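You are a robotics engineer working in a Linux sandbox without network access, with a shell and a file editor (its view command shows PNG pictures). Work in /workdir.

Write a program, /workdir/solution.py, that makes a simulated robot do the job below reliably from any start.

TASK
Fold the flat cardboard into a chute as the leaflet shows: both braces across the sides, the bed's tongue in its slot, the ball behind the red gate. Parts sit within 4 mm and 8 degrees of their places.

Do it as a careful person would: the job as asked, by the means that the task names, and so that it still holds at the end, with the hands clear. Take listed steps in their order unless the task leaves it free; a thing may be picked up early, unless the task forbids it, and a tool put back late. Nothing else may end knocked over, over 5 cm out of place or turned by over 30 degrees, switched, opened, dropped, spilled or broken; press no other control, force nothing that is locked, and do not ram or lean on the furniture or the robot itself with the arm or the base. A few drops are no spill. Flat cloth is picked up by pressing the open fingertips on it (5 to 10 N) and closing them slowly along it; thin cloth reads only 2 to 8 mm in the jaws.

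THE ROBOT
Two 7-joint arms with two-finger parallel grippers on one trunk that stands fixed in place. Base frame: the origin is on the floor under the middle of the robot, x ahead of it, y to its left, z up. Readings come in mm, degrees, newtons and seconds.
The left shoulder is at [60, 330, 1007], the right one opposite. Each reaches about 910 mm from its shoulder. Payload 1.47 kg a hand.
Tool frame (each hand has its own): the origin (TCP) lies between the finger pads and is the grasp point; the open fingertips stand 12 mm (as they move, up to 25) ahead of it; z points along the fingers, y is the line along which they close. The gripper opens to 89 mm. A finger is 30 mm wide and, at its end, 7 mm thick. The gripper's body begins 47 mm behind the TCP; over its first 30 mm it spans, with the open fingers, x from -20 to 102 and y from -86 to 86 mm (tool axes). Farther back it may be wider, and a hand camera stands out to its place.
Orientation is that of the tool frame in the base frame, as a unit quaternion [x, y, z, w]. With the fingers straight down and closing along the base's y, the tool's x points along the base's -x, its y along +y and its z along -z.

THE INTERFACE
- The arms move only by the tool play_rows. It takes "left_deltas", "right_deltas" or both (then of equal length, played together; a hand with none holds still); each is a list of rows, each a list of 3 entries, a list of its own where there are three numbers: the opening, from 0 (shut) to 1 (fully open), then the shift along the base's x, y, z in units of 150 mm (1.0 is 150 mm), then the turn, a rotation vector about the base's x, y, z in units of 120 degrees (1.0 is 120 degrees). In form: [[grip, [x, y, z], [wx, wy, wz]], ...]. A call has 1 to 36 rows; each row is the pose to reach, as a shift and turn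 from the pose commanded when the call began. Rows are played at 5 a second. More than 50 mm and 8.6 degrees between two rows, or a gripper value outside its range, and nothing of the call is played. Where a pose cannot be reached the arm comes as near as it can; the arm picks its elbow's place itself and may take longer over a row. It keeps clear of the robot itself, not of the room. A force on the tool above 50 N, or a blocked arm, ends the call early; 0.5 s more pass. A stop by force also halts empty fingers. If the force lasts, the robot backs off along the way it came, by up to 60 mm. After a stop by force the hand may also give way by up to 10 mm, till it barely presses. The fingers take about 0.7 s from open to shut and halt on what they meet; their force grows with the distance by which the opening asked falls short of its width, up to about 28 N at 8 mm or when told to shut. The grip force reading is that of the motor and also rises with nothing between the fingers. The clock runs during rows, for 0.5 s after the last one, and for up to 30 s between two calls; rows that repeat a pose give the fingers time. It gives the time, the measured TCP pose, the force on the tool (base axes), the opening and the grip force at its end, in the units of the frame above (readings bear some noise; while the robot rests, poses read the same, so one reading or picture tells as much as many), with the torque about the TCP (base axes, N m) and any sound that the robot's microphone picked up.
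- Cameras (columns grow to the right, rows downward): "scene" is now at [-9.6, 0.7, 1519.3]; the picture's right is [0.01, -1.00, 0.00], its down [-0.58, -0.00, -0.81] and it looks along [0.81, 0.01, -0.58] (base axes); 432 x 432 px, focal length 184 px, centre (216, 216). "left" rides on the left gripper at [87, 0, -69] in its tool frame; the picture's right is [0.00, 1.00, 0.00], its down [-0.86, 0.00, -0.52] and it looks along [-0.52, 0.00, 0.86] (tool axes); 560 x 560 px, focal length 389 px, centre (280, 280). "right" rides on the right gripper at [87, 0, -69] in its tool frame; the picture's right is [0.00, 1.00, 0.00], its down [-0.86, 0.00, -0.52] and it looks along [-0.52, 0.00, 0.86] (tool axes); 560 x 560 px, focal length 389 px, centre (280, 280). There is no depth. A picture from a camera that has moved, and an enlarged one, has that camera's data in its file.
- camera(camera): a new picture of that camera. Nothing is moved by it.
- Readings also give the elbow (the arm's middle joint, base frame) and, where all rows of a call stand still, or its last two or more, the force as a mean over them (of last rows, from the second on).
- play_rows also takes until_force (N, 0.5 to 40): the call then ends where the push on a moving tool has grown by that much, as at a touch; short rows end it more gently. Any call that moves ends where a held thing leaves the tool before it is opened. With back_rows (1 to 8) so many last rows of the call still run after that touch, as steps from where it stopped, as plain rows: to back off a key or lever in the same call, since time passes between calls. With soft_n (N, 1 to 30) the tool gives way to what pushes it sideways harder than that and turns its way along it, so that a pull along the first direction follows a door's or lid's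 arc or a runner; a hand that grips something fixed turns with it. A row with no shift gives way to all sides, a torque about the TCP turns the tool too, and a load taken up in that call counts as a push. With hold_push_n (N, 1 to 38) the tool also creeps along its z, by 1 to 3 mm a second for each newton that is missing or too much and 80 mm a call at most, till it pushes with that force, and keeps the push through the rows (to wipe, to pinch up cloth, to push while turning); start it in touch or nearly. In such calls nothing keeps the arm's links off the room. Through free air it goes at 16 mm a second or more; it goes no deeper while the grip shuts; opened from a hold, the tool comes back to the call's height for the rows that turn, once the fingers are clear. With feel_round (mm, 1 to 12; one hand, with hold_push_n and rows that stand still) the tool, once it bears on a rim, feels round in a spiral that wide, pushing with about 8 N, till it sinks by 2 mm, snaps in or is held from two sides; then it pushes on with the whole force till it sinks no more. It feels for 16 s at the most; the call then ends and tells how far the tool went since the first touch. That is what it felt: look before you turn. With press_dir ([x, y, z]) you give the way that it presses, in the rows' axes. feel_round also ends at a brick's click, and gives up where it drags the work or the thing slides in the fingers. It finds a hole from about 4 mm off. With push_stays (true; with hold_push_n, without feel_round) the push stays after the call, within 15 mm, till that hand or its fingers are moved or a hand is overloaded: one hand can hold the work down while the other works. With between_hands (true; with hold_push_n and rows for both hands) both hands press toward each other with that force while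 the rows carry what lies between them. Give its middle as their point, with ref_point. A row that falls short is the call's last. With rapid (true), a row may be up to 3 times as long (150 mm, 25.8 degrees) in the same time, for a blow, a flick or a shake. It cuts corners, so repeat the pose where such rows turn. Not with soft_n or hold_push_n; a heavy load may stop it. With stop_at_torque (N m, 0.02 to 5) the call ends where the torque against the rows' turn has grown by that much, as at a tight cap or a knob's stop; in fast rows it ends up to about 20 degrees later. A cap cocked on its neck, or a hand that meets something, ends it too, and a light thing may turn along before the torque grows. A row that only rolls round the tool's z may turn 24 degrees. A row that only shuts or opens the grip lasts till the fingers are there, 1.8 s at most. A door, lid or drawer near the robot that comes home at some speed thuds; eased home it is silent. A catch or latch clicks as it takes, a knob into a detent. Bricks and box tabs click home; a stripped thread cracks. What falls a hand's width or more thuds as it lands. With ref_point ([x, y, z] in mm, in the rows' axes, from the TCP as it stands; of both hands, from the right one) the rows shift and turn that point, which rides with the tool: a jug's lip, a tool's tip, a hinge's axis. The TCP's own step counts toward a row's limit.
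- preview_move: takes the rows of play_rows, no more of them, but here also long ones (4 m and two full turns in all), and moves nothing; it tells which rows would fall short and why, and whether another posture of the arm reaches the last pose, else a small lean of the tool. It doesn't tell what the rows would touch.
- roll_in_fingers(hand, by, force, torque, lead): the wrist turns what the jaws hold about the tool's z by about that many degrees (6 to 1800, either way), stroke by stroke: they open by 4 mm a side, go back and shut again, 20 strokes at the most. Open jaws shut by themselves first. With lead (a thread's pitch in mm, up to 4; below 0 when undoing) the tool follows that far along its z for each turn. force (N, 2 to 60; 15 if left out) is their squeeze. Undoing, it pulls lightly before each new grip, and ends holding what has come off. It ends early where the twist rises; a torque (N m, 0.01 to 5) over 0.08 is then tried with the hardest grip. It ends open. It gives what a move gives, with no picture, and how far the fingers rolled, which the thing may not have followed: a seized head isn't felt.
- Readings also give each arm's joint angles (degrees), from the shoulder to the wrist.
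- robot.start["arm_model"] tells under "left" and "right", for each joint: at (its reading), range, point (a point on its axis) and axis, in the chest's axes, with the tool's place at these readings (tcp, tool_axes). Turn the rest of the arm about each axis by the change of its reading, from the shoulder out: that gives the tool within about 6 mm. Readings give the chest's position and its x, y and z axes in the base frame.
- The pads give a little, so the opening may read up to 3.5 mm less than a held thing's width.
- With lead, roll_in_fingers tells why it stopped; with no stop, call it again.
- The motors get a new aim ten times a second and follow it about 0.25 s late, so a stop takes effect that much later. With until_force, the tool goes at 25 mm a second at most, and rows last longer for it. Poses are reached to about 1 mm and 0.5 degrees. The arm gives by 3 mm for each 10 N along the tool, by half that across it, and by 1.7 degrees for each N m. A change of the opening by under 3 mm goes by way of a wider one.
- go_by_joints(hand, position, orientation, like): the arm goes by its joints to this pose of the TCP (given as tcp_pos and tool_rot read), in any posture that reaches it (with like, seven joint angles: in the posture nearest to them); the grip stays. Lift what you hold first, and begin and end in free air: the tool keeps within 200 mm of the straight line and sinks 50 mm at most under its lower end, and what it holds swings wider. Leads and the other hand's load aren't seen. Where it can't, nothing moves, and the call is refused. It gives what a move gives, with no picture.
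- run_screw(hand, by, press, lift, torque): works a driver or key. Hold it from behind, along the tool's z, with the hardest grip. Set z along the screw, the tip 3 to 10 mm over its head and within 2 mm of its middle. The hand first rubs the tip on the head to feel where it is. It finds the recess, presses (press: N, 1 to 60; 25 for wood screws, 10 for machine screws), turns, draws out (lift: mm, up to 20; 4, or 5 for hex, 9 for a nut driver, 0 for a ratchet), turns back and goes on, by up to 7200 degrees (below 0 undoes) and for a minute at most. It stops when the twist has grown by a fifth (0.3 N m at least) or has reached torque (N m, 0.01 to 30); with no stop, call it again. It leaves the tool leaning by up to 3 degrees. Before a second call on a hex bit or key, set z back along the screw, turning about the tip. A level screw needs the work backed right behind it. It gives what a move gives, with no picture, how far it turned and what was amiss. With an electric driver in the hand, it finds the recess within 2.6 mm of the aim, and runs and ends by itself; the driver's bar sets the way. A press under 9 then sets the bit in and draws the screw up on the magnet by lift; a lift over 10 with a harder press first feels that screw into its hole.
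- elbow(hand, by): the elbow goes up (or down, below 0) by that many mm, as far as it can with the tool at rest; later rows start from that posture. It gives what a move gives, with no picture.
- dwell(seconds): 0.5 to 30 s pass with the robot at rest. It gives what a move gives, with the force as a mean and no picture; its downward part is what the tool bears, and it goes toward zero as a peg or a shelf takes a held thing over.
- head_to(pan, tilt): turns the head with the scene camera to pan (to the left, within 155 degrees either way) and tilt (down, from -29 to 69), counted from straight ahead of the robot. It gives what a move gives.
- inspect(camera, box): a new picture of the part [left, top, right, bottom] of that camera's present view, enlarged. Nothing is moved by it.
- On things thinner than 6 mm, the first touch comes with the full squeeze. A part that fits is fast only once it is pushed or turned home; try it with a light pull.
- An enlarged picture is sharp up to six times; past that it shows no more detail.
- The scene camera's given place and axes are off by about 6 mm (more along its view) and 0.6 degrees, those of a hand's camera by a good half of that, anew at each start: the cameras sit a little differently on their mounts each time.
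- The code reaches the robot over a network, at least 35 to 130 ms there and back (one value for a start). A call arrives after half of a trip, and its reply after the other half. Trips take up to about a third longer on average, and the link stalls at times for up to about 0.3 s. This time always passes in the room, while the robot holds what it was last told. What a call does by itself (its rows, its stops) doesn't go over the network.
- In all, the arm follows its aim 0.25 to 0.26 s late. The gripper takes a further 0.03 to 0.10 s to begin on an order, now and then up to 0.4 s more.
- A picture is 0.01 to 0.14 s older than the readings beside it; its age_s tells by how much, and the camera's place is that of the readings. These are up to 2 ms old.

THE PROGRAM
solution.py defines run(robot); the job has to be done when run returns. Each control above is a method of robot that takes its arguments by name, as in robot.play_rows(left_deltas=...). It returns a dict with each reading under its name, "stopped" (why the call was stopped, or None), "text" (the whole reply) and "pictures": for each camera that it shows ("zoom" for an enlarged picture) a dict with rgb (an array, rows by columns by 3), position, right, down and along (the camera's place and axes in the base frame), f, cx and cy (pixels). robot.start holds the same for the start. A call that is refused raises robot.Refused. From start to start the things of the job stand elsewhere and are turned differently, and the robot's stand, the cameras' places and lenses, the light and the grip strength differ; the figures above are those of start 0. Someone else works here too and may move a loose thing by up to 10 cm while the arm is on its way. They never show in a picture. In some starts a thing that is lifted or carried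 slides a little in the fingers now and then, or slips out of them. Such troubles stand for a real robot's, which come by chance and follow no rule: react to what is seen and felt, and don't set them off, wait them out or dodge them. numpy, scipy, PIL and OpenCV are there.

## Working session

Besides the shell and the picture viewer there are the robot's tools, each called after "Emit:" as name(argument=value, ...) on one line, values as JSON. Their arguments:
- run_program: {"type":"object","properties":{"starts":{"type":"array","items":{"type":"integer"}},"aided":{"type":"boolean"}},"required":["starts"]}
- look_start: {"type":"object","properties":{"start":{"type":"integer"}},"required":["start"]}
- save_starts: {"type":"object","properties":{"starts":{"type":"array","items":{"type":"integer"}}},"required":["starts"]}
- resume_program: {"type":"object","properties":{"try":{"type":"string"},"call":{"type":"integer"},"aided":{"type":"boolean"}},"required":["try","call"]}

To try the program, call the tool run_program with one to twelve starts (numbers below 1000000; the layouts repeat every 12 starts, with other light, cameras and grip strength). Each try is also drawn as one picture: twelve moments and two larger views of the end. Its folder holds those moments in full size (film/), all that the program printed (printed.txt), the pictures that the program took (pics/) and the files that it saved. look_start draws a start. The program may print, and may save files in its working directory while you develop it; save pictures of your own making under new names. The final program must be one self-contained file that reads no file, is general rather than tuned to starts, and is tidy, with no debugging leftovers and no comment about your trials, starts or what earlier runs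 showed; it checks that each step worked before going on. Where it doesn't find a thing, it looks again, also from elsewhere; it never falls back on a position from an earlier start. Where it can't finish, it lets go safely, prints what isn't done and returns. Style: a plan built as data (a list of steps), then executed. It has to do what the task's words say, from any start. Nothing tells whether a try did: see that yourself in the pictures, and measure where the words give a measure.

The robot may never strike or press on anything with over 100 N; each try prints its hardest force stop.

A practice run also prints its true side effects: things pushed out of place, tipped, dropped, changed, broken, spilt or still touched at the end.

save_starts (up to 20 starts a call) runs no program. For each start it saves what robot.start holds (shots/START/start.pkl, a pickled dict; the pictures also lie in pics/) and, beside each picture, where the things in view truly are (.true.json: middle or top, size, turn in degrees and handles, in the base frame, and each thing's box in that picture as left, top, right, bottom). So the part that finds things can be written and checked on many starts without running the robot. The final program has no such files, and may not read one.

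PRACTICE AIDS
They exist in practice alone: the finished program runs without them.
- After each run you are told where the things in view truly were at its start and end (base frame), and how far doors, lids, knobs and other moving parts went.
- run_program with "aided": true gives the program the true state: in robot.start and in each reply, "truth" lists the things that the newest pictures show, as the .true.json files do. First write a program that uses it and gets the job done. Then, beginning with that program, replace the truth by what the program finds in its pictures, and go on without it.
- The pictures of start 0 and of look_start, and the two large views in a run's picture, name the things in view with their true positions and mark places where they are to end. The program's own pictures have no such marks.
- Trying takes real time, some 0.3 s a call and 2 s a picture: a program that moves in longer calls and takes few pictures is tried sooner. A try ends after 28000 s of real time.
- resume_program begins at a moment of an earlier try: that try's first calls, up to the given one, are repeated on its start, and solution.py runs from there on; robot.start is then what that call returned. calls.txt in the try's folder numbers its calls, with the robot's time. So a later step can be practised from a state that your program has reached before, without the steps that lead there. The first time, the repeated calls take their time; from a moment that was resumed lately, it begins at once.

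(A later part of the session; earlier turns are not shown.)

View /workdir/m.png

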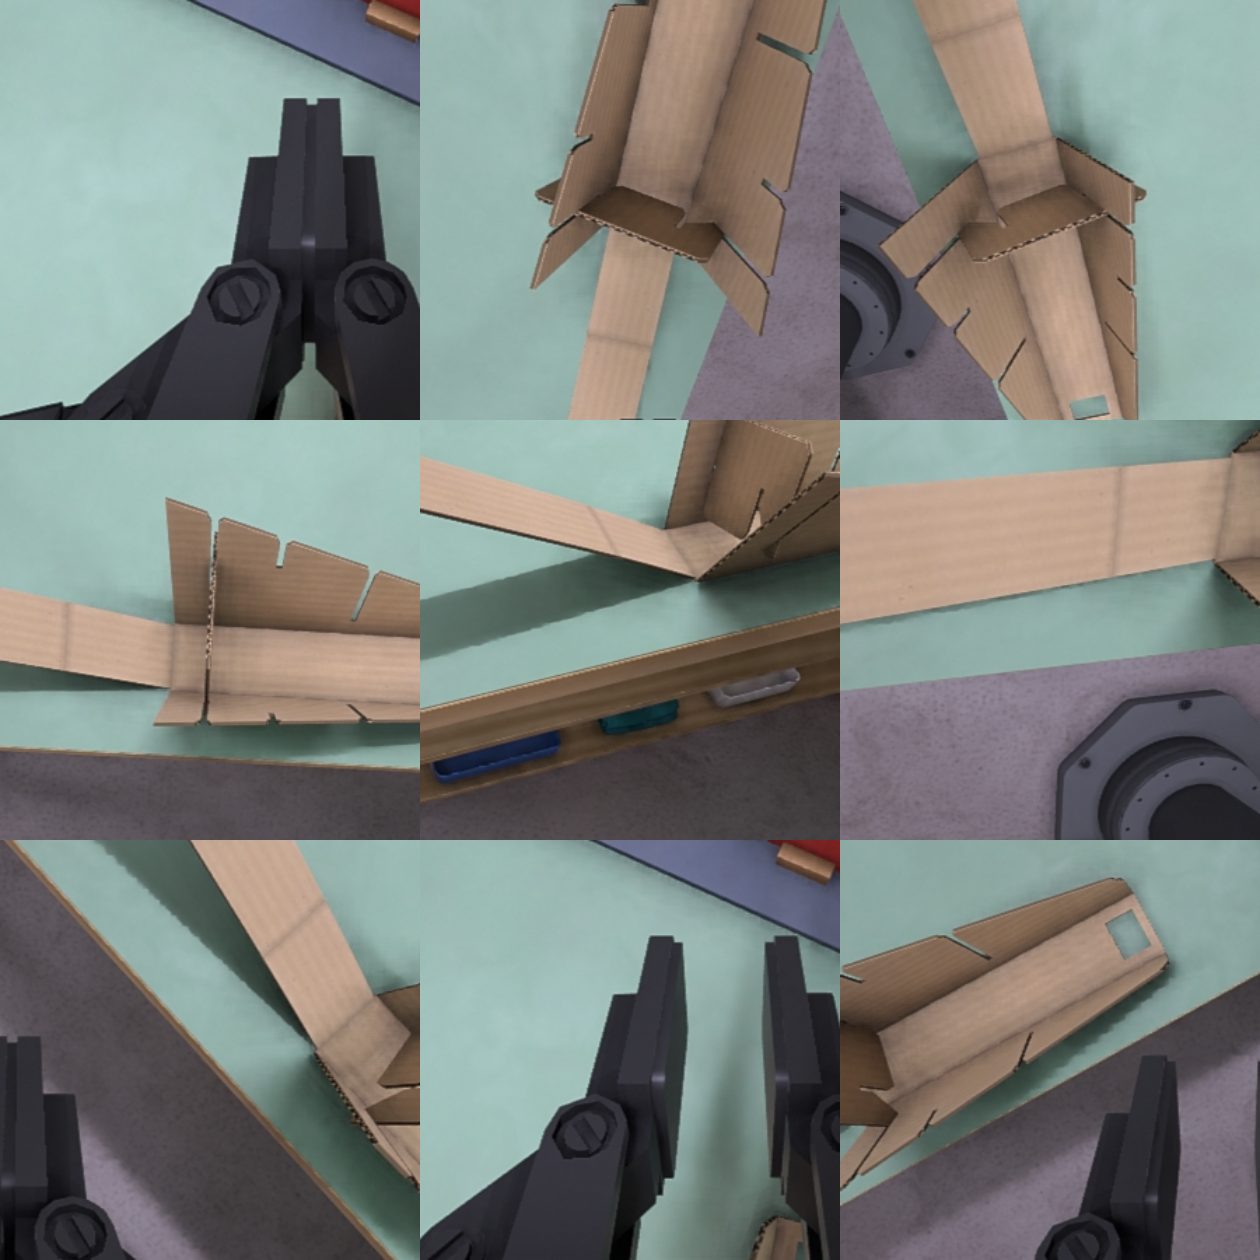

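```bash
cd /workdir && ls && wc -l src/*.py && cat build.sh && cat src/e_job.py
```

```text
__pycache__
br.sh
build.sh
col.py
dev.py
ed.py
exp1.py
exp2.py
exp3.py
exp4.py
exp5.py
exp6.py
geo.py
k1.py
k10.py
k11.py
k2.py
k3.py
k4.py
k5.py
k6.py
k7.py
k8.py
k9.py
kin.py
last.sh
lib.py
lib2.py
m.png
m2.png
m_left.png
m_right.png
m_scene.png
main.py
mont.py
o1.py
o2.py
ov.py
pics
runs
seg.sh
sh.py
shots
sol_dev.py
solution.py
src
src_058
start0
t1.py
t2.py
t_bed.py
tr.py
vt.py
vt2.py
vt3.py
x1.py
x2.py
x3.py
x4.py
  228 src/a_geometry.py
  230 src/b_vision.py
  210 src/c_arm.py
  218 src/d_eye.py
  750 src/e_job.py
 1636 total
#!/bin/bash
cd /workdir; cat src/[a-f]_*.py > main.py; python -c "import main" && wc -l main.py


# ----------------------------------------------------------------------------------- the job

# The hands' stations: place, axes, and for the right one a posture that keeps its elbow in from the wall.
LEFT_PARKED = vec(480, 380, 1100), hand_axes(0, 15)
RIGHT_TUCKED = vec(450, -200, 1080), hand_axes(150), (15, -12, 0, 112, 0, 80, -132)
RIGHT_PARKED = vec(335, -290, 1080), hand_axes(150), (-10, -38, 16, 132, 9, 86, -146)
RIGHT_READY = vec(500, -20, 980), hand_axes(90, 45), (23, 10, 0, 115, 57, 51, -104)

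CREASE_X, CREASE_Y = 610, 240   # the card is creased at most so far ahead and to the left
WORK_X, WORK_GAP = 550, 345     # it is built up so far ahead, and so far to the left of the board
PRESS_DOWN = [0, 0, -1]


Grasp = namedtuple("Grasp", "tips axes width opening")


def grip_pose(plate, frame, lean, rise=0):
    """The left hand's pose that holds a plate in this frame by its faces, raised by so much along them."""
    along, up, normal = frame.axes.T
    axes = np.column_stack([along, -normal, up]) @ hand_axes(0, lean)
    corner = frame.at(plate.grip[0], plate.grip[1] + 2 * HALF_FINGER * sin(lean) + rise, 0)
    return Frame(corner - axes @ vec(HALF_FINGER, 0, finger_reach(0)), axes)


def grip_clearance(points, pose, opening):
    return clearance(points, pose.at(0, 0, finger_reach(0)), pose.axes, 0, opening)


def edge_grasp(plate, frame, offset):
    """The pinch of a lying plate by its top and bottom edges, at this x on it."""
    along = frame.axes[:, 0]
    axes = spanned(along, -unit(np.cross(UP, along)))
    between = frame.placed(plate.shape.points[abs(plate.shape.points[:, 0] - offset) < HALF_FINGER - 2])
    base = Frame(frame.at(offset, 0, 0), axes)
    _, across, down = base.local(between).T
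    width = np.ptp(across) + 3 * math.sqrt(abs(1 - frame.axes[2, 2] ** 2))
    return Grasp(base.at(0, (across.max() + across.min()) / 2, down.max() + 1.5), axes, width, width + PINCH_MARGIN)


def loose_grasps(plate, frame, obstacles):
    """Ways to pick up a fallen plate, by its edges or its faces, that keep clear of the obstacles; the best first."""
    middle, normal = plate.middle(frame), frame.axes[:, 2]
    rated = []
    if abs(normal[2]) > cos(35):
        rated += [(edge_grasp(plate, frame, offset), abs(offset) / 20) for offset in range(-36, 37, 6)]
    if abs(normal[2]) < cos(22):
        for swing, offset, depth in itertools.product((0, 25, -25, 50, -50), range(-40, 41, 10), (20, 12)):
            down = turn(normal, swing) @ unit(normal * normal[2] - UP)
            hand = Frame(middle, spanned(np.cross(normal, down), normal))
            rim = hand.local(frame.placed(plate.shape.points))
            reached = rim[abs(rim[:, 0] - offset) < 7, 2]
            if len(reached) and reached.min() < rim[:, 2].min() + 25:
                grasp = Grasp(hand.at(offset, 0, reached.min() + depth), hand.axes, 3, 14)
                rated.append((grasp, abs(offset) / 30 + abs(swing) / 50 - depth / 20))
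    table = [(*(middle[:2] + step), TABLE) for step in itertools.product(range(-130, 131, 7), repeat=2)]
    obstacles = np.vstack([obstacles[np.linalg.norm(obstacles - middle, axis=1) < 200], table])
    rated += [(grasp._replace(axes=grasp.axes * (-1, -1, 1)), cost) for grasp, cost in rated]
    rated = [(min(clearance(obstacles, *grasp), 3), cost, grasp) for grasp, cost in rated if grasp.axes[0, 0] > -0.3]
    return [grasp for room, cost, grasp in sorted(rated, key=lambda item: item[1] - item[0]) if room > 0]


def nudges(plate, frame, obstacles, goal, other_way):
    """Ways to slide a fallen plate into the open, as the shut fingers' place and their stroke; the best first."""
    rim, middle = frame.placed(plate.shape.points), plate.middle(frame)
    lowest, on_table = rim[:, 2].min(), rim[:, 2].max() < TABLE + 6
    in_the_way = cKDTree(obstacles[obstacles[:, 2] > lowest + 3, :2])
    rated = []
    for direction in range(0, 360, 30):
        way, axes = rz(direction)[:, 0], hand_axes(direction % 180 - 90)
        crowding = sum(np.mean(in_the_way.query((rim + way * far)[:, :2])[0] < 14) for far in (20, 40, 60))
        cost = crowding + math.dist(middle + way * 60, goal) / 500
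        # It is pushed from behind, or drawn along under the fingertips, which only works on the smooth table.
        behind = min(rim[abs((rim - middle) @ axes[:, 0]) < HALF_FINGER], key=lambda point: point @ way)
        foot = rim[rim[:, 2] < lowest + 2].mean(0)
        for tips, drawn in ((behind - way * 13 - UP * 3, False), (foot + (middle - foot) * 0.4, True)):
            fingers = Grasp(tips, axes, 0, 0)
            if min(clearance(obstacles, *fingers._replace(tips=tips + way * far)) for far in (0, 25, 50)) > 1:
                rated.append((cost + ((drawn == on_table) == other_way), (fingers, way * 65, drawn)))
    return [nudge for _, nudge in sorted(rated, key=lambda item: item[0])]


class Job:
    def __init__(self, robot):
        self.link = Link(robot)
        self.left, self.right = Arm(self.link, "left"), Arm(self.link, "right")
        self.scene = Scene(self.link, self.left)
        self.right_station = None
        self.right_grips = None     # "floor" or "sides" while the right hand steadies the card
        self.held = None            # the plate or ball in the left hand
        self.lean = 0               # of the left hand against the plate that it holds
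        self.expected = None        # the card as the last action should have left it
        self.last_held_at = None    # where to look for a part that has left its holder
        self.found_at, self.vain_tries = np.zeros(3), 0
        self.crease_place = self.work_place = None

    # ---- the right hand steadies the card

    def park_right(self):
        self.release_card()
        if self.right_station is None:
            self.right.travel(*RIGHT_TUCKED)
        if self.right_station is not RIGHT_PARKED:
            self.right.travel(*RIGHT_PARKED)
            self.right_station = RIGHT_PARKED

    def bring_right(self):
        if self.right_station is not RIGHT_READY:
            self.right_station = RIGHT_READY
            self.right.travel(*RIGHT_READY)

    def hold_floor(self, u, v=0):
        """Presses the card's floor onto the table with the shut fingers."""
        card, right = self.scene.card, self.right
        axes = hand_axes(card.yaw + 180, 45)
        spot = card.frame.at(u, v, 0) - axes @ vec(2 - HALF_FINGER, 0, finger_reach(0))
        self.bring_right()
        right.move(spot + UP * 90, axes, opening=0)
        self.right_grips = "floor"
        right.move(spot + UP * 12, rest=1)
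        if not right.touch(spot - UP * 6, 5):
            raise Setback("the right hand found nothing to hold down")
        right.move(rest=4, hold_push_n=28, press_dir=PRESS_DOWN, push_stays=True)

    def at_low_end(self, u, z, opening=OPEN):
        """The right hand's pose with a finger to each side of the chute."""
        card = self.scene.card
        axes = hand_axes(card.yaw + 180, 45)
        return card.frame.at(u, 0, z) - axes @ vec(HALF_FINGER, 0, finger_reach(opening)), axes, opening

    def squeeze_sides(self, width):
        """Holds both sides upright from the chute's low end."""
        right = self.right
        self.bring_right()
        right.move(*self.at_low_end(150, 110))
        self.right_grips = "sides"
        right.move(*self.at_low_end(135, 28), rest=1)
        right.move(*self.at_low_end(101, 23), step=6)
        right.play([self.at_low_end(101, 23, w) for w in [*np.linspace(85, width, 8), width, width]])

    def release_card(self):
        right, grips = self.right, self.right_grips
        self.right_grips = None
        if grips == "floor":
            right.shift(UP * 34, step=7)
            right.settle()
            right.shift(self.scene.card.frame.axes @ vec(150, 0, 70))
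        elif grips == "sides":
            right.move(*self.at_low_end(101, 23), rest=2)
            right.move(*self.at_low_end(140, 30), step=8)
            right.move(*self.at_low_end(195, 115))

    # ---- finding the work

    def survey(self):
        scene = self.scene
        self.left.travel(*LEFT_PARKED)
        self.park_right()
        scene.find_flat_card()
        scene.find_board()
        y = max(scene.card.y, scene.board.y + WORK_GAP)
        for x in range(WORK_X, CREASE_X, 5):
            if scene.is_table(vec(*[(x - HALF_FLOOR - 8, y + along, TABLE) for along in range(-130, 131, 26)])):
                break
        self.work_place = Card(x, y, -90, 0, 0, 0, 0)
        self.crease_place = self.work_place._replace(x=float(np.clip(scene.card.x, x, CREASE_X)), y=min(y, CREASE_Y))

    def has_surveyed(self):
        return self.work_place is not None

    def observe(self, strip=False):
        expected, self.expected = self.expected, None
        return self.scene.observe_card(expected, strip, self.held_solids())

    def slide_card(self):
        """Slides the flat card under the fingertips to where both hands reach it well."""
        left, card, goal = self.left, self.scene.card, self.crease_place

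        def pose(place, z):
            return place.frame.at(-85, 0, z + finger_reach(55)), hand_axes(place.yaw + 90)

        left.travel(*pose(card, 150))
        card = self.scene.confirm_card()
        left.move(*pose(card, 12), opening=55, rest=1)
        left.touch(pose(card, -5)[0], 3)
        left.move(rest=2, hold_push_n=8, press_dir=PRESS_DOWN)
        self.expected = Card(*goal[:3], *card[3:])
        position, axes = pose(goal, 0)
        left.move(vec(*position[:2], left.position[2]), axes, step=8, hold_push_n=8, press_dir=PRESS_DOWN)
        left.shift(UP * 30, step=6)
        left.shift(UP * 100)

    def card_is_placed(self):
        card = self.observe()
        return math.dist(card[:2], self.crease_place[:2]) < 20 and abs(card.yaw - self.crease_place.yaw) < 9

    # ---- folding the sides

    def crease_wall(self):
        """Pinches the long strip by its edges and bends it up, so that the back wall stays off the table."""
        left, card = self.left, self.scene.card
        left.travel(card.frame.at(-350, 0, 190), hand_axes(card.yaw + 180))
        self.hold_floor(75)
        card = self.scene.confirm_card()
        axes = hand_axes(card.yaw + 180, card.wall)
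        hinge = card.frame.at(-HALF_LENGTH, 0, 1.5)
        left.pinch(card.frame.at(-HALF_LENGTH - 220 * cos(card.wall), 0, 220 * sin(card.wall)), axes, STRIP_WIDTH, 71)
        bends = [turn(card.frame.axes[:, 1], a) for a in np.linspace(0, 75 - card.wall, 20)[1:]]
        self.expected = card._replace(wall=23)
        left.play([(hinge + bend @ (left.position - hinge), bend @ axes, left.opening) for bend in bends])
        self.link.wait(8)
        left.grip(75)
        left.shift(UP * 60)
        left.move(card.frame.at(-200, 0, 300), axes)
        self.release_card()

    def wall_is_creased(self):
        return self.observe(strip=True).wall > 15

    def rock(self, frame, side, angle):
        """Tips the held card over one side's fold, which creases it against the table."""
        left = self.left
        hinge, start = frame.at(0, side * HALF_FLOOR, 1.5), (left.position, left.axes, left.opening)
        poses = []
        for a in np.linspace(0, angle, angle // 6 + 2)[1:]:
            tip = turn(frame.axes[:, 0], -side * a)
            poses.append((hinge + tip @ (left.position - hinge) + UP * min(3, a / 10), tip @ left.axes, left.opening))
        left.play(poses + poses[-1:] * 10 + poses[-2::-1] + [start])

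    def crease_sides(self):
        """Takes the card by its back wall, rocks it over each side's fold and draws it to the work place."""
        left, card = self.left, self.scene.card

        def grasp(height):
            axes = hand_axes(card.yaw + 180, card.wall)
            spot = card.frame.at(-HALF_LENGTH - 58 * cos(card.wall), 0, 1.5 + 58 * sin(card.wall))
            return spot - axes[:, 2] * height, axes

        self.park_right()
        left.travel(*grasp(130))
        card = self.scene.confirm_card()
        left.move(*grasp(9), opening=75, step=20, rest=1)
        left.grip(30)
        if not 44 < left.width < 56:
            raise Setback("the fingers missed the back wall")
        self.expected = card._replace(near=max(card.near, 19))
        if card.near < 13:
            self.rock(card.frame, NEAR, 50)
        goal = self.work_place.frame
        swing = goal.axes @ card.frame.axes.T
        self.expected = Card(*self.work_place[:3], self.expected.near, max(card.far, 17), card.wall, card.bed)
        left.move(goal.origin + swing @ (left.position - card.frame.origin) + UP, swing @ left.axes, step=12)
        left.shift(-UP)
        if card.far < 13:
            self.rock(goal, FAR, 43)
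        left.grip(75)
        left.shift(left.axes[:, 2] * -100)

    def sides_are_creased(self):
        card = self.observe()
        return min(card.near, card.far) >= 13 and math.dist(card[:2], self.work_place[:2]) < 25

    def fold_side(self, side):
        """Pushes a side up by its edge and well past upright, since it springs back."""
        left = self.left
        self.hold_floor(80, -side * 12)
        card = self.scene.confirm_card()
        u, first = -30, card.side(side)
        radius = side_height(u - 6)
        axes = hand_axes(card.yaw + 90 - side * 10)

        def place(out, z):
            return card.frame.at(u, side * (HALF_FLOOR + HALF_FINGER + out), z + finger_reach(0))

        def height(angle):
            return 3 + 0.85 * radius * (sin(angle) - sin(min(first, 18)))

        left.move(place(radius * cos(first) + 8, 170), axes, opening=0)
        left.move(place(radius * cos(first) + 8, min(height(first), 58)))
        self.expected = card._replace(**{"near" if side == NEAR else "far": 68})
        if first < 58:
            left.move(place(radius * cos(first) + 1, height(first)))
            left.play([(place(radius * cos(a) - 1 - 5 * (a - first) / (60 - first), height(a)), axes, 0)
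                       for a in np.linspace(first, 60, 19)[1:]])
        left.move(place(0, 58), step=8)
        left.touch(place(-45, 58), 2.5, step=8)
        self.link.wait(20)
        left.move(place(35, 70), step=15)
        left.move(place(50, 180), step=20)
        self.release_card()

    def side_is_folded(self, side):
        return self.observe().side(side) > 61
< truncated lines 363-486 >
...DOWN)
        else:
            arm.shift(UP * (1 if arm.touch(place - UP * 2, 2.5) else 0))
            arm.touch(arm.position + stroke, 3)
        arm.shift(UP * 30, step=6)
        arm.rise()
        self.park_right()

    def hand_over(self, plate, frame, grasp):
        """The right hand pinches the flat plate by its edges and holds it out for the left."""
        left, right = self.left, self.right
        self.bring_over(right, grasp)
        right.pinch(*grasp)
        pinched = right.pose
        self.last_held_at = self.clear_spot
        right.shift(UP * 80, step=8)
        axes = turn((1, 0, 0), 45) @ hand_axes(0)
        right.move(self.clear_spot + vec(plate.pinch, -20, 105), axes, step=15)
        frame = frame.carried(pinched, right.pose)
        self.approach_faces(plate, frame)
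        self.grip_faces(plate, frame)
        right.grip(grasp.opening)
        right.shift(axes[:, 2] * -90, step=15)
        right.rise()
        self.park_right()
        left.move(*grip_pose(plate, Frame(self.clear_spot + UP * 80, spanned(vec(1, 0, 0), UP)), self.lean), step=15)

    def fetch(self, plate):
        """Gets the plate into the left hand, held by its faces."""
        scene = self.scene
        self.park_right()
        for _ in range(6):
            frame, views = scene.find_plate(plate, self.last_held_at)
            unmoved = self.last_held_at is not None and math.dist(self.found_at, frame.origin) < 8
            self.vain_tries = self.vain_tries + 1 if unmoved else 0
            self.found_at = self.last_held_at = frame.origin
            obstacles = scene.obstacles(plate)
            if frame.axes[2, 1] > cos(40):
                frame = frame if frame.axes[0, 0] > 0 else Frame(frame.origin, frame.axes * (-1, 1, -1))
                if math.dist(frame.origin, scene.board.stand(plate).origin) < 25 and frame.axes[2, 1] > cos(12):
                    return self.take_from_holder(plate, frame, views)
                if grip_clearance(obstacles, grip_pose(plate, frame, self.least_lean(plate, frame)), 26) > 0:
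                    return self.take_upright(plate, frame)
            if abs(frame.axes[2, 2]) > cos(1) and self.vain_tries < 2:
                grasp = edge_grasp(plate, frame, plate.pinch)
                if (abs(heading(grasp.axes[:, 0])) < 125 and clearance(obstacles, *grasp) > 2 and
                        all(self.right.reaches(grasp.tips + UP * rise, grasp.axes) for rise in (20, 120))):
                    return self.hand_over(plate, frame, grasp)
            self.get_into_the_open(plate, frame, obstacles)
        raise Setback(f"the {plate.name} can't be taken up")

    def get_into_the_open(self, plate, frame, obstacles):
        """Carries or slides a fallen plate toward the clear spot, in another way after each vain try."""
        for grasp in loose_grasps(plate, frame, obstacles)[self.vain_tries:15] if self.vain_tries % 4 < 2 else []:
            if self.arm_for(grasp):
                return self.lay_out(self.arm_for(grasp), grasp, frame)
        ways = nudges(plate, frame, obstacles, self.clear_spot, other_way=self.vain_tries % 2 == 1)
        for fingers, stroke, drawn in ways[self.vain_tries // 2:] + ways:
            if self.arm_for(fingers):
                return self.slide_out(self.arm_for(fingers), fingers, stroke, drawn)
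        raise Setback(f"the {plate.name} lies out of reach")

    # ---- fitting a brace or the gate

    def over_slits(self, plate, rise, along=0, across=0):
        seat = self.scene.card.seat(plate)
        return grip_pose(plate, Frame(seat.at(along, 0, across), seat.axes), self.lean, rise)

    def fit_in(self, plate):
        """Fetches a plate and slides it down into the sides' slits."""
        left, scene = self.left, self.scene
        if self.held is not plate:
            self.fetch(plate)
            foot = self.held_solids()[0][1].origin
            left.shift(UP * max(self.carry_height(foot) - foot[2], 0), step=20)
            self.release_card()
        # It goes round the chute and waits beside it, so as not to fall into it.
        left.move(*self.over_slits(plate, plate.drop + 20, along=135), step=25)
        self.check_hold()
        if not scene.fitted:
            scene.confirm_card(self.held_solids())
            self.squeeze_sides(58)
            scene.card = scene.card._replace(near=90, far=90)
        left.move(*self.over_slits(plate, plate.drop + 45), step=20)
        scene.confirm_card(self.held_solids())
        if not self.feel_into_slits(plate):
            self.hold_chute_against(left.position)
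            self.put_down()
            raise Setback(f"the {plate.name} doesn't go into its slits as it is held")
        self.held, self.last_held_at = None, left.position
        left.grip(16)
        left.shift(left.axes[:, 2] * -50, step=15)
        left.shift(UP * 130)
        self.park_right()

    def feel_into_slits(self, plate):
        """Lowers the plate as far as the hand has room, trying beside the spot where it stops short. True if it is in."""
        left, obstacles = self.left, self.scene.obstacles(plate)
        lowest = next((rise for rise in range(40) if grip_clearance(obstacles, self.over_slits(plate, rise), 16) > 2), 40)
        alongs, acrosses = [0, 2.5, -2.5, 5, -5], [0, 1, -1, 2, -2, 3.5, -3.5, 5, -5]
        rise = plate.drop + 12
        while alongs and acrosses:
            self.check_hold()
            left.move(*self.over_slits(plate, rise, alongs[0], acrosses[0]), rest=2)
            goal = self.over_slits(plate, lowest, alongs[0], acrosses[0]).origin
            left.touch(goal - (left.measured - left.position) * (1, 1, 0), 8, step=5)
            stop = left.position[2] - goal[2] + lowest
            if stop < max(lowest + 4.5, plate.notch - 8):
                return True
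            rise = stop + 10
            left.shift(UP * 10, step=5)
            # High up, it stands on the sides' rim beside the slits; low down, with a tab on a slit's end.
            (acrosses if stop > plate.notch + 8 else alongs).pop(0)
        return False

    def is_home(self, plate):
        """Presses the plate home, and feels whether its top edge is where it should be."""
        left, scene = self.left, self.scene
        if self.held is plate:
            self.observe()
            return False
        scene.fitted.append(plate)
        try:
            card = self.observe()
        finally:
            scene.fitted.remove(plate)
        top = card.seat(plate).at(0, plate.height + finger_reach(0), 0)
        above = card.frame.at(plate.slit, 0, 240)
        left.travel(above, hand_axes(card.yaw + 90))
        left.move(opening=0)
        left.move(top + UP * (plate.drop + 15), rest=1)
        left.touch(top - UP * 8, 7)
        home = abs(left.measured[2] - top[2]) < 3.5 and min(card.near, card.far) > 83
        left.move(above)
        if home:
            scene.fitted.append(plate)
            scene.standing.remove(plate)
            self.last_held_at = None
        return home

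    # ---- the bed

    def lay_bed(self):
        """Pushes the strip up by its end and over, so that it folds into the back wall and the bed."""
        left = self.left
        if self.scene.card.wall + self.scene.card.bed > 160:
            return self.reseat_tongue()
        self.hold_floor(75)
        card = self.observe(strip=True)
        axes = hand_axes(card.yaw + 180)

        def place(u, z):
            return card.frame.at(u - HALF_FINGER, 0, z + finger_reach(0))

        def sweep(centre, angles, radii, drop=0):
            left.play([(place(centre[0] - r * cos(a), centre[1] + r * sin(a) - drop), axes, 6)
                       for a, r in zip(angles, radii)])

        slope = card.wall + card.bed
        end = WALL_LENGTH * vec(cos(card.wall), sin(card.wall)) + BED_LENGTH * vec(cos(slope), sin(slope))
        first, length = heading(end), np.linalg.norm(end)
        self.expected = card._replace(wall=71, bed=60)
        left.travel(place(-HALF_LENGTH - end[0] - 15, end[1] + 70), axes)
        left.move(place(-HALF_LENGTH - end[0] - 15, end[1] - 30), opening=6)
        if first < 112:
            angles = np.linspace(first, 112, 36)
            sweep((-HALF_LENGTH, 0), angles, length - np.interp(angles, (24, 60, 90), (1, 13, 23)), drop=30)
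        wall_top = (-100, 81)
        sweep(wall_top, np.linspace(112, 140, 16), np.linspace(200, 150, 16))
        self.release_card()
        sweep(wall_top, np.linspace(140, 190, 20), [150] * 20)
        left.touch(left.position - UP * 40, 3)
        self.scene.card = card._replace(wall=112, bed=85)
        self.scene.confirm_card(tolerance=25)
        self.latch_tongue(-1, [25] + [4] * 7, 11)

    def latch_tongue(self, way, strokes, beyond):
        """Draws the bed along under the fingers till its tongue clicks into the slot, and a little beyond."""
        left, along = self.left, self.scene.card.frame.axes[:, 0]

        def draw(distance, force):
            left.shift(along * way * distance, step=2.5, hold_push_n=force, press_dir=PRESS_DOWN)

        self.squeeze_sides(56)
        left.heard_click = False
        for stroke in strokes:
            if not left.heard_click:
                draw(stroke, 4)
        draw(beyond, 5)
        self.scene.card = self.scene.card._replace(wall=90, bed=109)
        left.shift(UP * 30, step=5)
        left.shift(UP * 150)
        self.park_right()

    def tongue_looks_home(self):
        card = self.scene.card
        return -3.3 < card.wall - 90 < 5 and card.wall + card.bed > BED_SLOPE - 7

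    def bed_is_latched(self):
        self.observe()
        self.scene.latched |= self.tongue_looks_home()
        return self.tongue_looks_home()

    def reseat_tongue(self):
        """Presses the bed down and latches it again, should its tongue have come out."""
        left, card = self.left, self.scene.card
        if not self.tongue_looks_home():
            left.travel(card.frame.at(40, 0, 220), hand_axes(card.yaw + 180))
            left.move(card.frame.at(40, 0, 90), opening=6)
            left.touch(card.frame.at(40, 0, 40), 3)
            self.latch_tongue(1 if card.wall < 90 else -1, [3] * 8, 5)

    # ---- the ball

    def fetch_ball(self):
        left = self.left
        self.park_right()
        ball = self.scene.find_ball()
        for lean in (25, 35, 45):
            axes = hand_axes(left.bearing(ball), lean)
            if left.reaches(ball, axes):
                break
        left.approach(ball - axes[:, 2] * 110, axes)
        left.move(opening=72)
        ball = fit_ball(self.scene.snap(), ball[2])
        if ball is None:
            raise Setback("the ball has moved")
        left.move(ball - axes[:, 2] * 60)
        left.move(ball - axes[:, 2] * 6, step=15, rest=1)
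        left.grip(30)
        self.held = BALL
        self.check_hold()
        left.shift(axes[:, 2] * -20 + UP * 100, step=20)

    def place_ball(self):
        """Sets the ball down lightly on the bed behind the gate; a push would unlatch the tongue."""
        left, card = self.left, self.scene.card
        if self.held is not BALL:
            self.fetch_ball()
        self.check_hold()
        left.move(card.frame.at(-96, 0, 220), hand_axes(card.yaw + 90), step=25)
        frame = self.scene.confirm_card().frame
        self.check_hold()
        left.move(frame.at(-96, 0, 130), step=20, rest=1)
        left.touch(frame.at(-96, 0, 110), 2, step=1.5)
        self.held = None
        left.grip(50)
        left.shift(UP * 60, step=10)
        left.shift(UP * 100)

    def ball_is_behind_gate(self):
        card = self.observe()
        ball = None if self.held is BALL else fit_ball(self.scene.snap(), TABLE + 93)
        if ball is None:
            return False
        u, v, _ = card.frame.local(ball)
        return -110 < u < GATE.slit and abs(v) < 15

    # ---- after a setback

    def back_off(self):
        """Lets go of the card and takes both hands up; the left one keeps a part that it holds."""
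        left, right = self.left, self.right
        left.adopt_readings()
        if self.held is not None and (self.hand_is_empty() or not left.squeezes):
            self.held, self.last_held_at = None, left.position
        for arm in (left,) if self.right_grips else (left, right):
            arm.adopt_readings()
            if arm.squeezes and (arm is right or self.held is None):
                arm.touch(vec(*arm.position[:2], TABLE + 15), 2.5, step=8)
                arm.grip(min(arm.width + 20, OPEN))
            arm.rise()
        self.park_right()

    def put_down(self):
        """Lays what the left hand holds on the table beside the chute."""
        if self.held is BALL:
            self.set_down(self.left, self.left.axes, 0)
        elif self.held:
            self.set_down(self.left, turn((1, 0, 0), -45) @ hand_axes(0, self.lean), 40)


Step = namedtuple("Step", "name action check arguments", defaults=[()])

PLAN = [
    Step("find the cardboard and the parts", Job.survey, Job.has_surveyed),
    Step("slide the cardboard within reach", Job.slide_card, Job.card_is_placed),
    Step("crease the back wall's fold", Job.crease_wall, Job.wall_is_creased),
    Step("crease the sides' folds", Job.crease_sides, Job.sides_are_creased),
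    Step("fold up the near side", Job.fold_side, Job.side_is_folded, (NEAR,)),
    Step("fold up the far side", Job.fold_side, Job.side_is_folded, (FAR,)),
    Step("fit the tall brace", Job.fit_in, Job.is_home, (TALL_BRACE,)),
    Step("fit the low brace", Job.fit_in, Job.is_home, (LOW_BRACE,)),
    Step("fold the bed over and latch its tongue", Job.lay_bed, Job.bed_is_latched),
    Step("fit the red gate", Job.fit_in, Job.is_home, (GATE,)),
    Step("set the ball behind the gate", Job.place_ball, Job.ball_is_behind_gate),
    Step("see that the tongue is still in its slot", Job.reseat_tongue, Job.bed_is_latched),
]
ATTEMPTS = 6


def carry_out(job, step):
    """Does a step till its check passes. False if it never does."""
    upset = False
    for _ in range(ATTEMPTS):
        try:
            if upset:
                job.back_off()
                if step.check(job, *step.arguments):
                    return True
            step.action(job, *step.arguments)
            if step.check(job, *step.arguments):
                return True
            upset = False
            print(f"{step.name}: the check failed")
        except Setback as setback:
            upset = True
            print(f"{step.name}: {setback}")
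    return False


def run(robot):
    job = Job(robot)
    for number, step in enumerate(PLAN):
        if not carry_out(job, step):
            for let_go in (job.back_off, job.put_down):
                try:
                    let_go()
                except Setback as setback:
                    print(f"letting go: {setback}")
            print("Not done: " + "; ".join(left_over.name for left_over in PLAN[number:]))
            return
    print("The chute is built and the ball is behind its gate.")
```

```bash
cd /workdir && sed -n 262,400p src/e_job.py
```

```text
        return min(card.near, card.far) >= 13 and math.dist(card[:2], self.work_place[:2]) < 25

    def fold_side(self, side):
        """Pushes a side up by its edge and well past upright, since it springs back."""
        left = self.left
        self.hold_floor(80, -side * 12)
        card = self.scene.confirm_card()
        u, first = -30, card.side(side)
        radius = side_height(u - 6)
        axes = hand_axes(card.yaw + 90 - side * 10)

        def place(out, z):
            return card.frame.at(u, side * (HALF_FLOOR + HALF_FINGER + out), z + finger_reach(0))

        def height(angle):
            return 3 + 0.85 * radius * (sin(angle) - sin(min(first, 18)))

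        left.move(place(radius * cos(first) + 8, 170), axes, opening=0)
        left.move(place(radius * cos(first) + 8, min(height(first), 58)))
        self.expected = card._replace(**{"near" if side == NEAR else "far": 68})
        if first < 58:
            left.move(place(radius * cos(first) + 1, height(first)))
            left.play([(place(radius * cos(a) - 1 - 5 * (a - first) / (60 - first), height(a)), axes, 0)
                       for a in np.linspace(first, 60, 19)[1:]])
        left.move(place(0, 58), step=8)
        left.touch(place(-45, 58), 2.5, step=8)
        self.link.wait(20)
        left.move(place(35, 70), step=15)
        left.move(place(50, 180), step=20)
        self.release_card()

    def side_is_folded(self, side):
        return self.observe().side(side) > 61

    # ---- taking up a brace or the gate

    def held_solids(self):
        if self.held not in PLATES:
            return []
        seat = self.scene.card.seat(self.held)
        return [(self.held.shape, seat.carried(grip_pose(self.held, seat, self.lean), self.left.pose))]

    def hand_is_empty(self):
        return self.left.width < (2 * BALL_RADIUS - 6 if self.held is BALL else 1.5)

    def check_hold(self):
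        if self.hand_is_empty():
            raise Setback("the left hand is empty")

    def least_lean(self, plate, frame):
        """The left hand's least lean that lets it reach the plate and lift it."""
        return next((lean for lean in range(plate.lean, 50, 2)
                     if all(self.left.reaches(*grip_pose(plate, frame, lean, rise)) for rise in (85, 0))), 50)

    def approach_faces(self, plate, frame):
        self.lean = self.least_lean(plate, frame)
        self.left.approach(*grip_pose(plate, frame, self.lean, plate.height - plate.grip[1] + 25))
        self.left.move(opening=26)

    def grip_faces(self, plate, frame):
        self.left.move(*grip_pose(plate, frame, self.lean), step=15, rest=1)
        self.left.grip(0)
        self.held = plate
        self.check_hold()

    def take_from_holder(self, plate, frame, views):
        left, scene = self.left, self.scene
        self.approach_faces(plate, frame)
        frame = scene.confirm_plate(plate, frame, views)
        # A plate that is held askew, or leaning away from the board's middle, jams in its holder.
        along, _, normal = frame.axes.T
        inward = np.sign(normal @ (scene.board.frame.origin - frame.origin))
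        normal = unit(normal * (1, 1, 0) - UP * sin(0.5) * inward)
        along = unit(along - normal * (along @ normal))
        self.grip_faces(plate, plate.about(plate.middle(frame), spanned(along, np.cross(normal, along))))
        left.shift(UP * 16, step=4)
        left.shift(UP * 14)
        if scene.board_rise(self.held_solids(), 30) > 10:
            left.shift(UP * -30, step=4)
            left.grip(26)
            raise Setback("the part sticks in its holder")

    def take_upright(self, plate, frame):
        self.approach_faces(plate, frame)
        self.hold_chute_against(plate.middle(frame))
        self.grip_faces(plate, frame)
        self.left.shift(frame.axes[:, 1] * 40, step=6)

    def hold_chute_against(self, point):
        """Holds the still unbraced chute down if a part at this point may be caught in it."""
        u, v, _ = self.scene.card.frame.local(point)
        if not self.scene.fitted and -HALF_LENGTH - 30 < u < 0 and abs(v) < 95:
            self.release_card()
            self.hold_floor(80)

    @property
    def clear_spot(self):
        """The free strip of table between the chute and the board."""
        card, board = self.scene.card, self.scene.board
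        return vec(self.work_place.x + 10, (card.y - HALF_LENGTH + board.y + 85) / 2, TABLE)

    def carry_height(self, point):
        """The height at which a part passes over all that stands near the point."""
        return TABLE + (140 if point[1] > self.scene.card.y - HALF_LENGTH - 20 else 92)

    def arm_for(self, grasp):
        """An arm that reaches the grasp, or None."""
        arms = (self.left, self.right) if grasp.tips[1] > self.clear_spot[1] - 60 else (self.right, self.left)
        return next((arm for arm in arms
                     if all(arm.reaches(grasp.tips - grasp.axes[:, 2] * back, grasp.axes) for back in (120, 20))), None)

    def bring_over(self, arm, grasp):
        if arm is self.right:
            self.left.travel(*LEFT_PARKED)
            self.bring_right()
        arm.approach(grasp.tips - grasp.axes[:, 2] * 120, grasp.axes)

    def set_down(self, arm, axes, overhang):
        """Lays what the hand holds on the clear spot; overhang is how far that may reach below the fingertips."""
        self.last_held_at = self.clear_spot
        arm.rise(self.carry_height(arm.position) + finger_reach(0) + overhang)
        if arm is self.left:
            self.park_right()
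        arm.move(vec(*self.clear_spot[:2], arm.position[2]), axes, step=15)
        arm.move(self.clear_spot + UP * (45 + overhang), step=15)
        arm.touch(self.clear_spot + UP * 10, 2.5)
        self.held = None
        arm.grip(min(arm.width + 18, OPEN))
        arm.shift(axes[:, 2] * -90, step=15)
        arm.rise()
        self.park_right()

    def lay_out(self, arm, grasp, frame):
        """Picks a fallen plate up and lays it flat on the clear spot, turning its top edge to the left."""
        self.bring_over(arm, grasp)
        if arm is self.left:
            self.hold_chute_against(grasp.tips)
        if grasp.width > 3:
            arm.pinch(*grasp)
```

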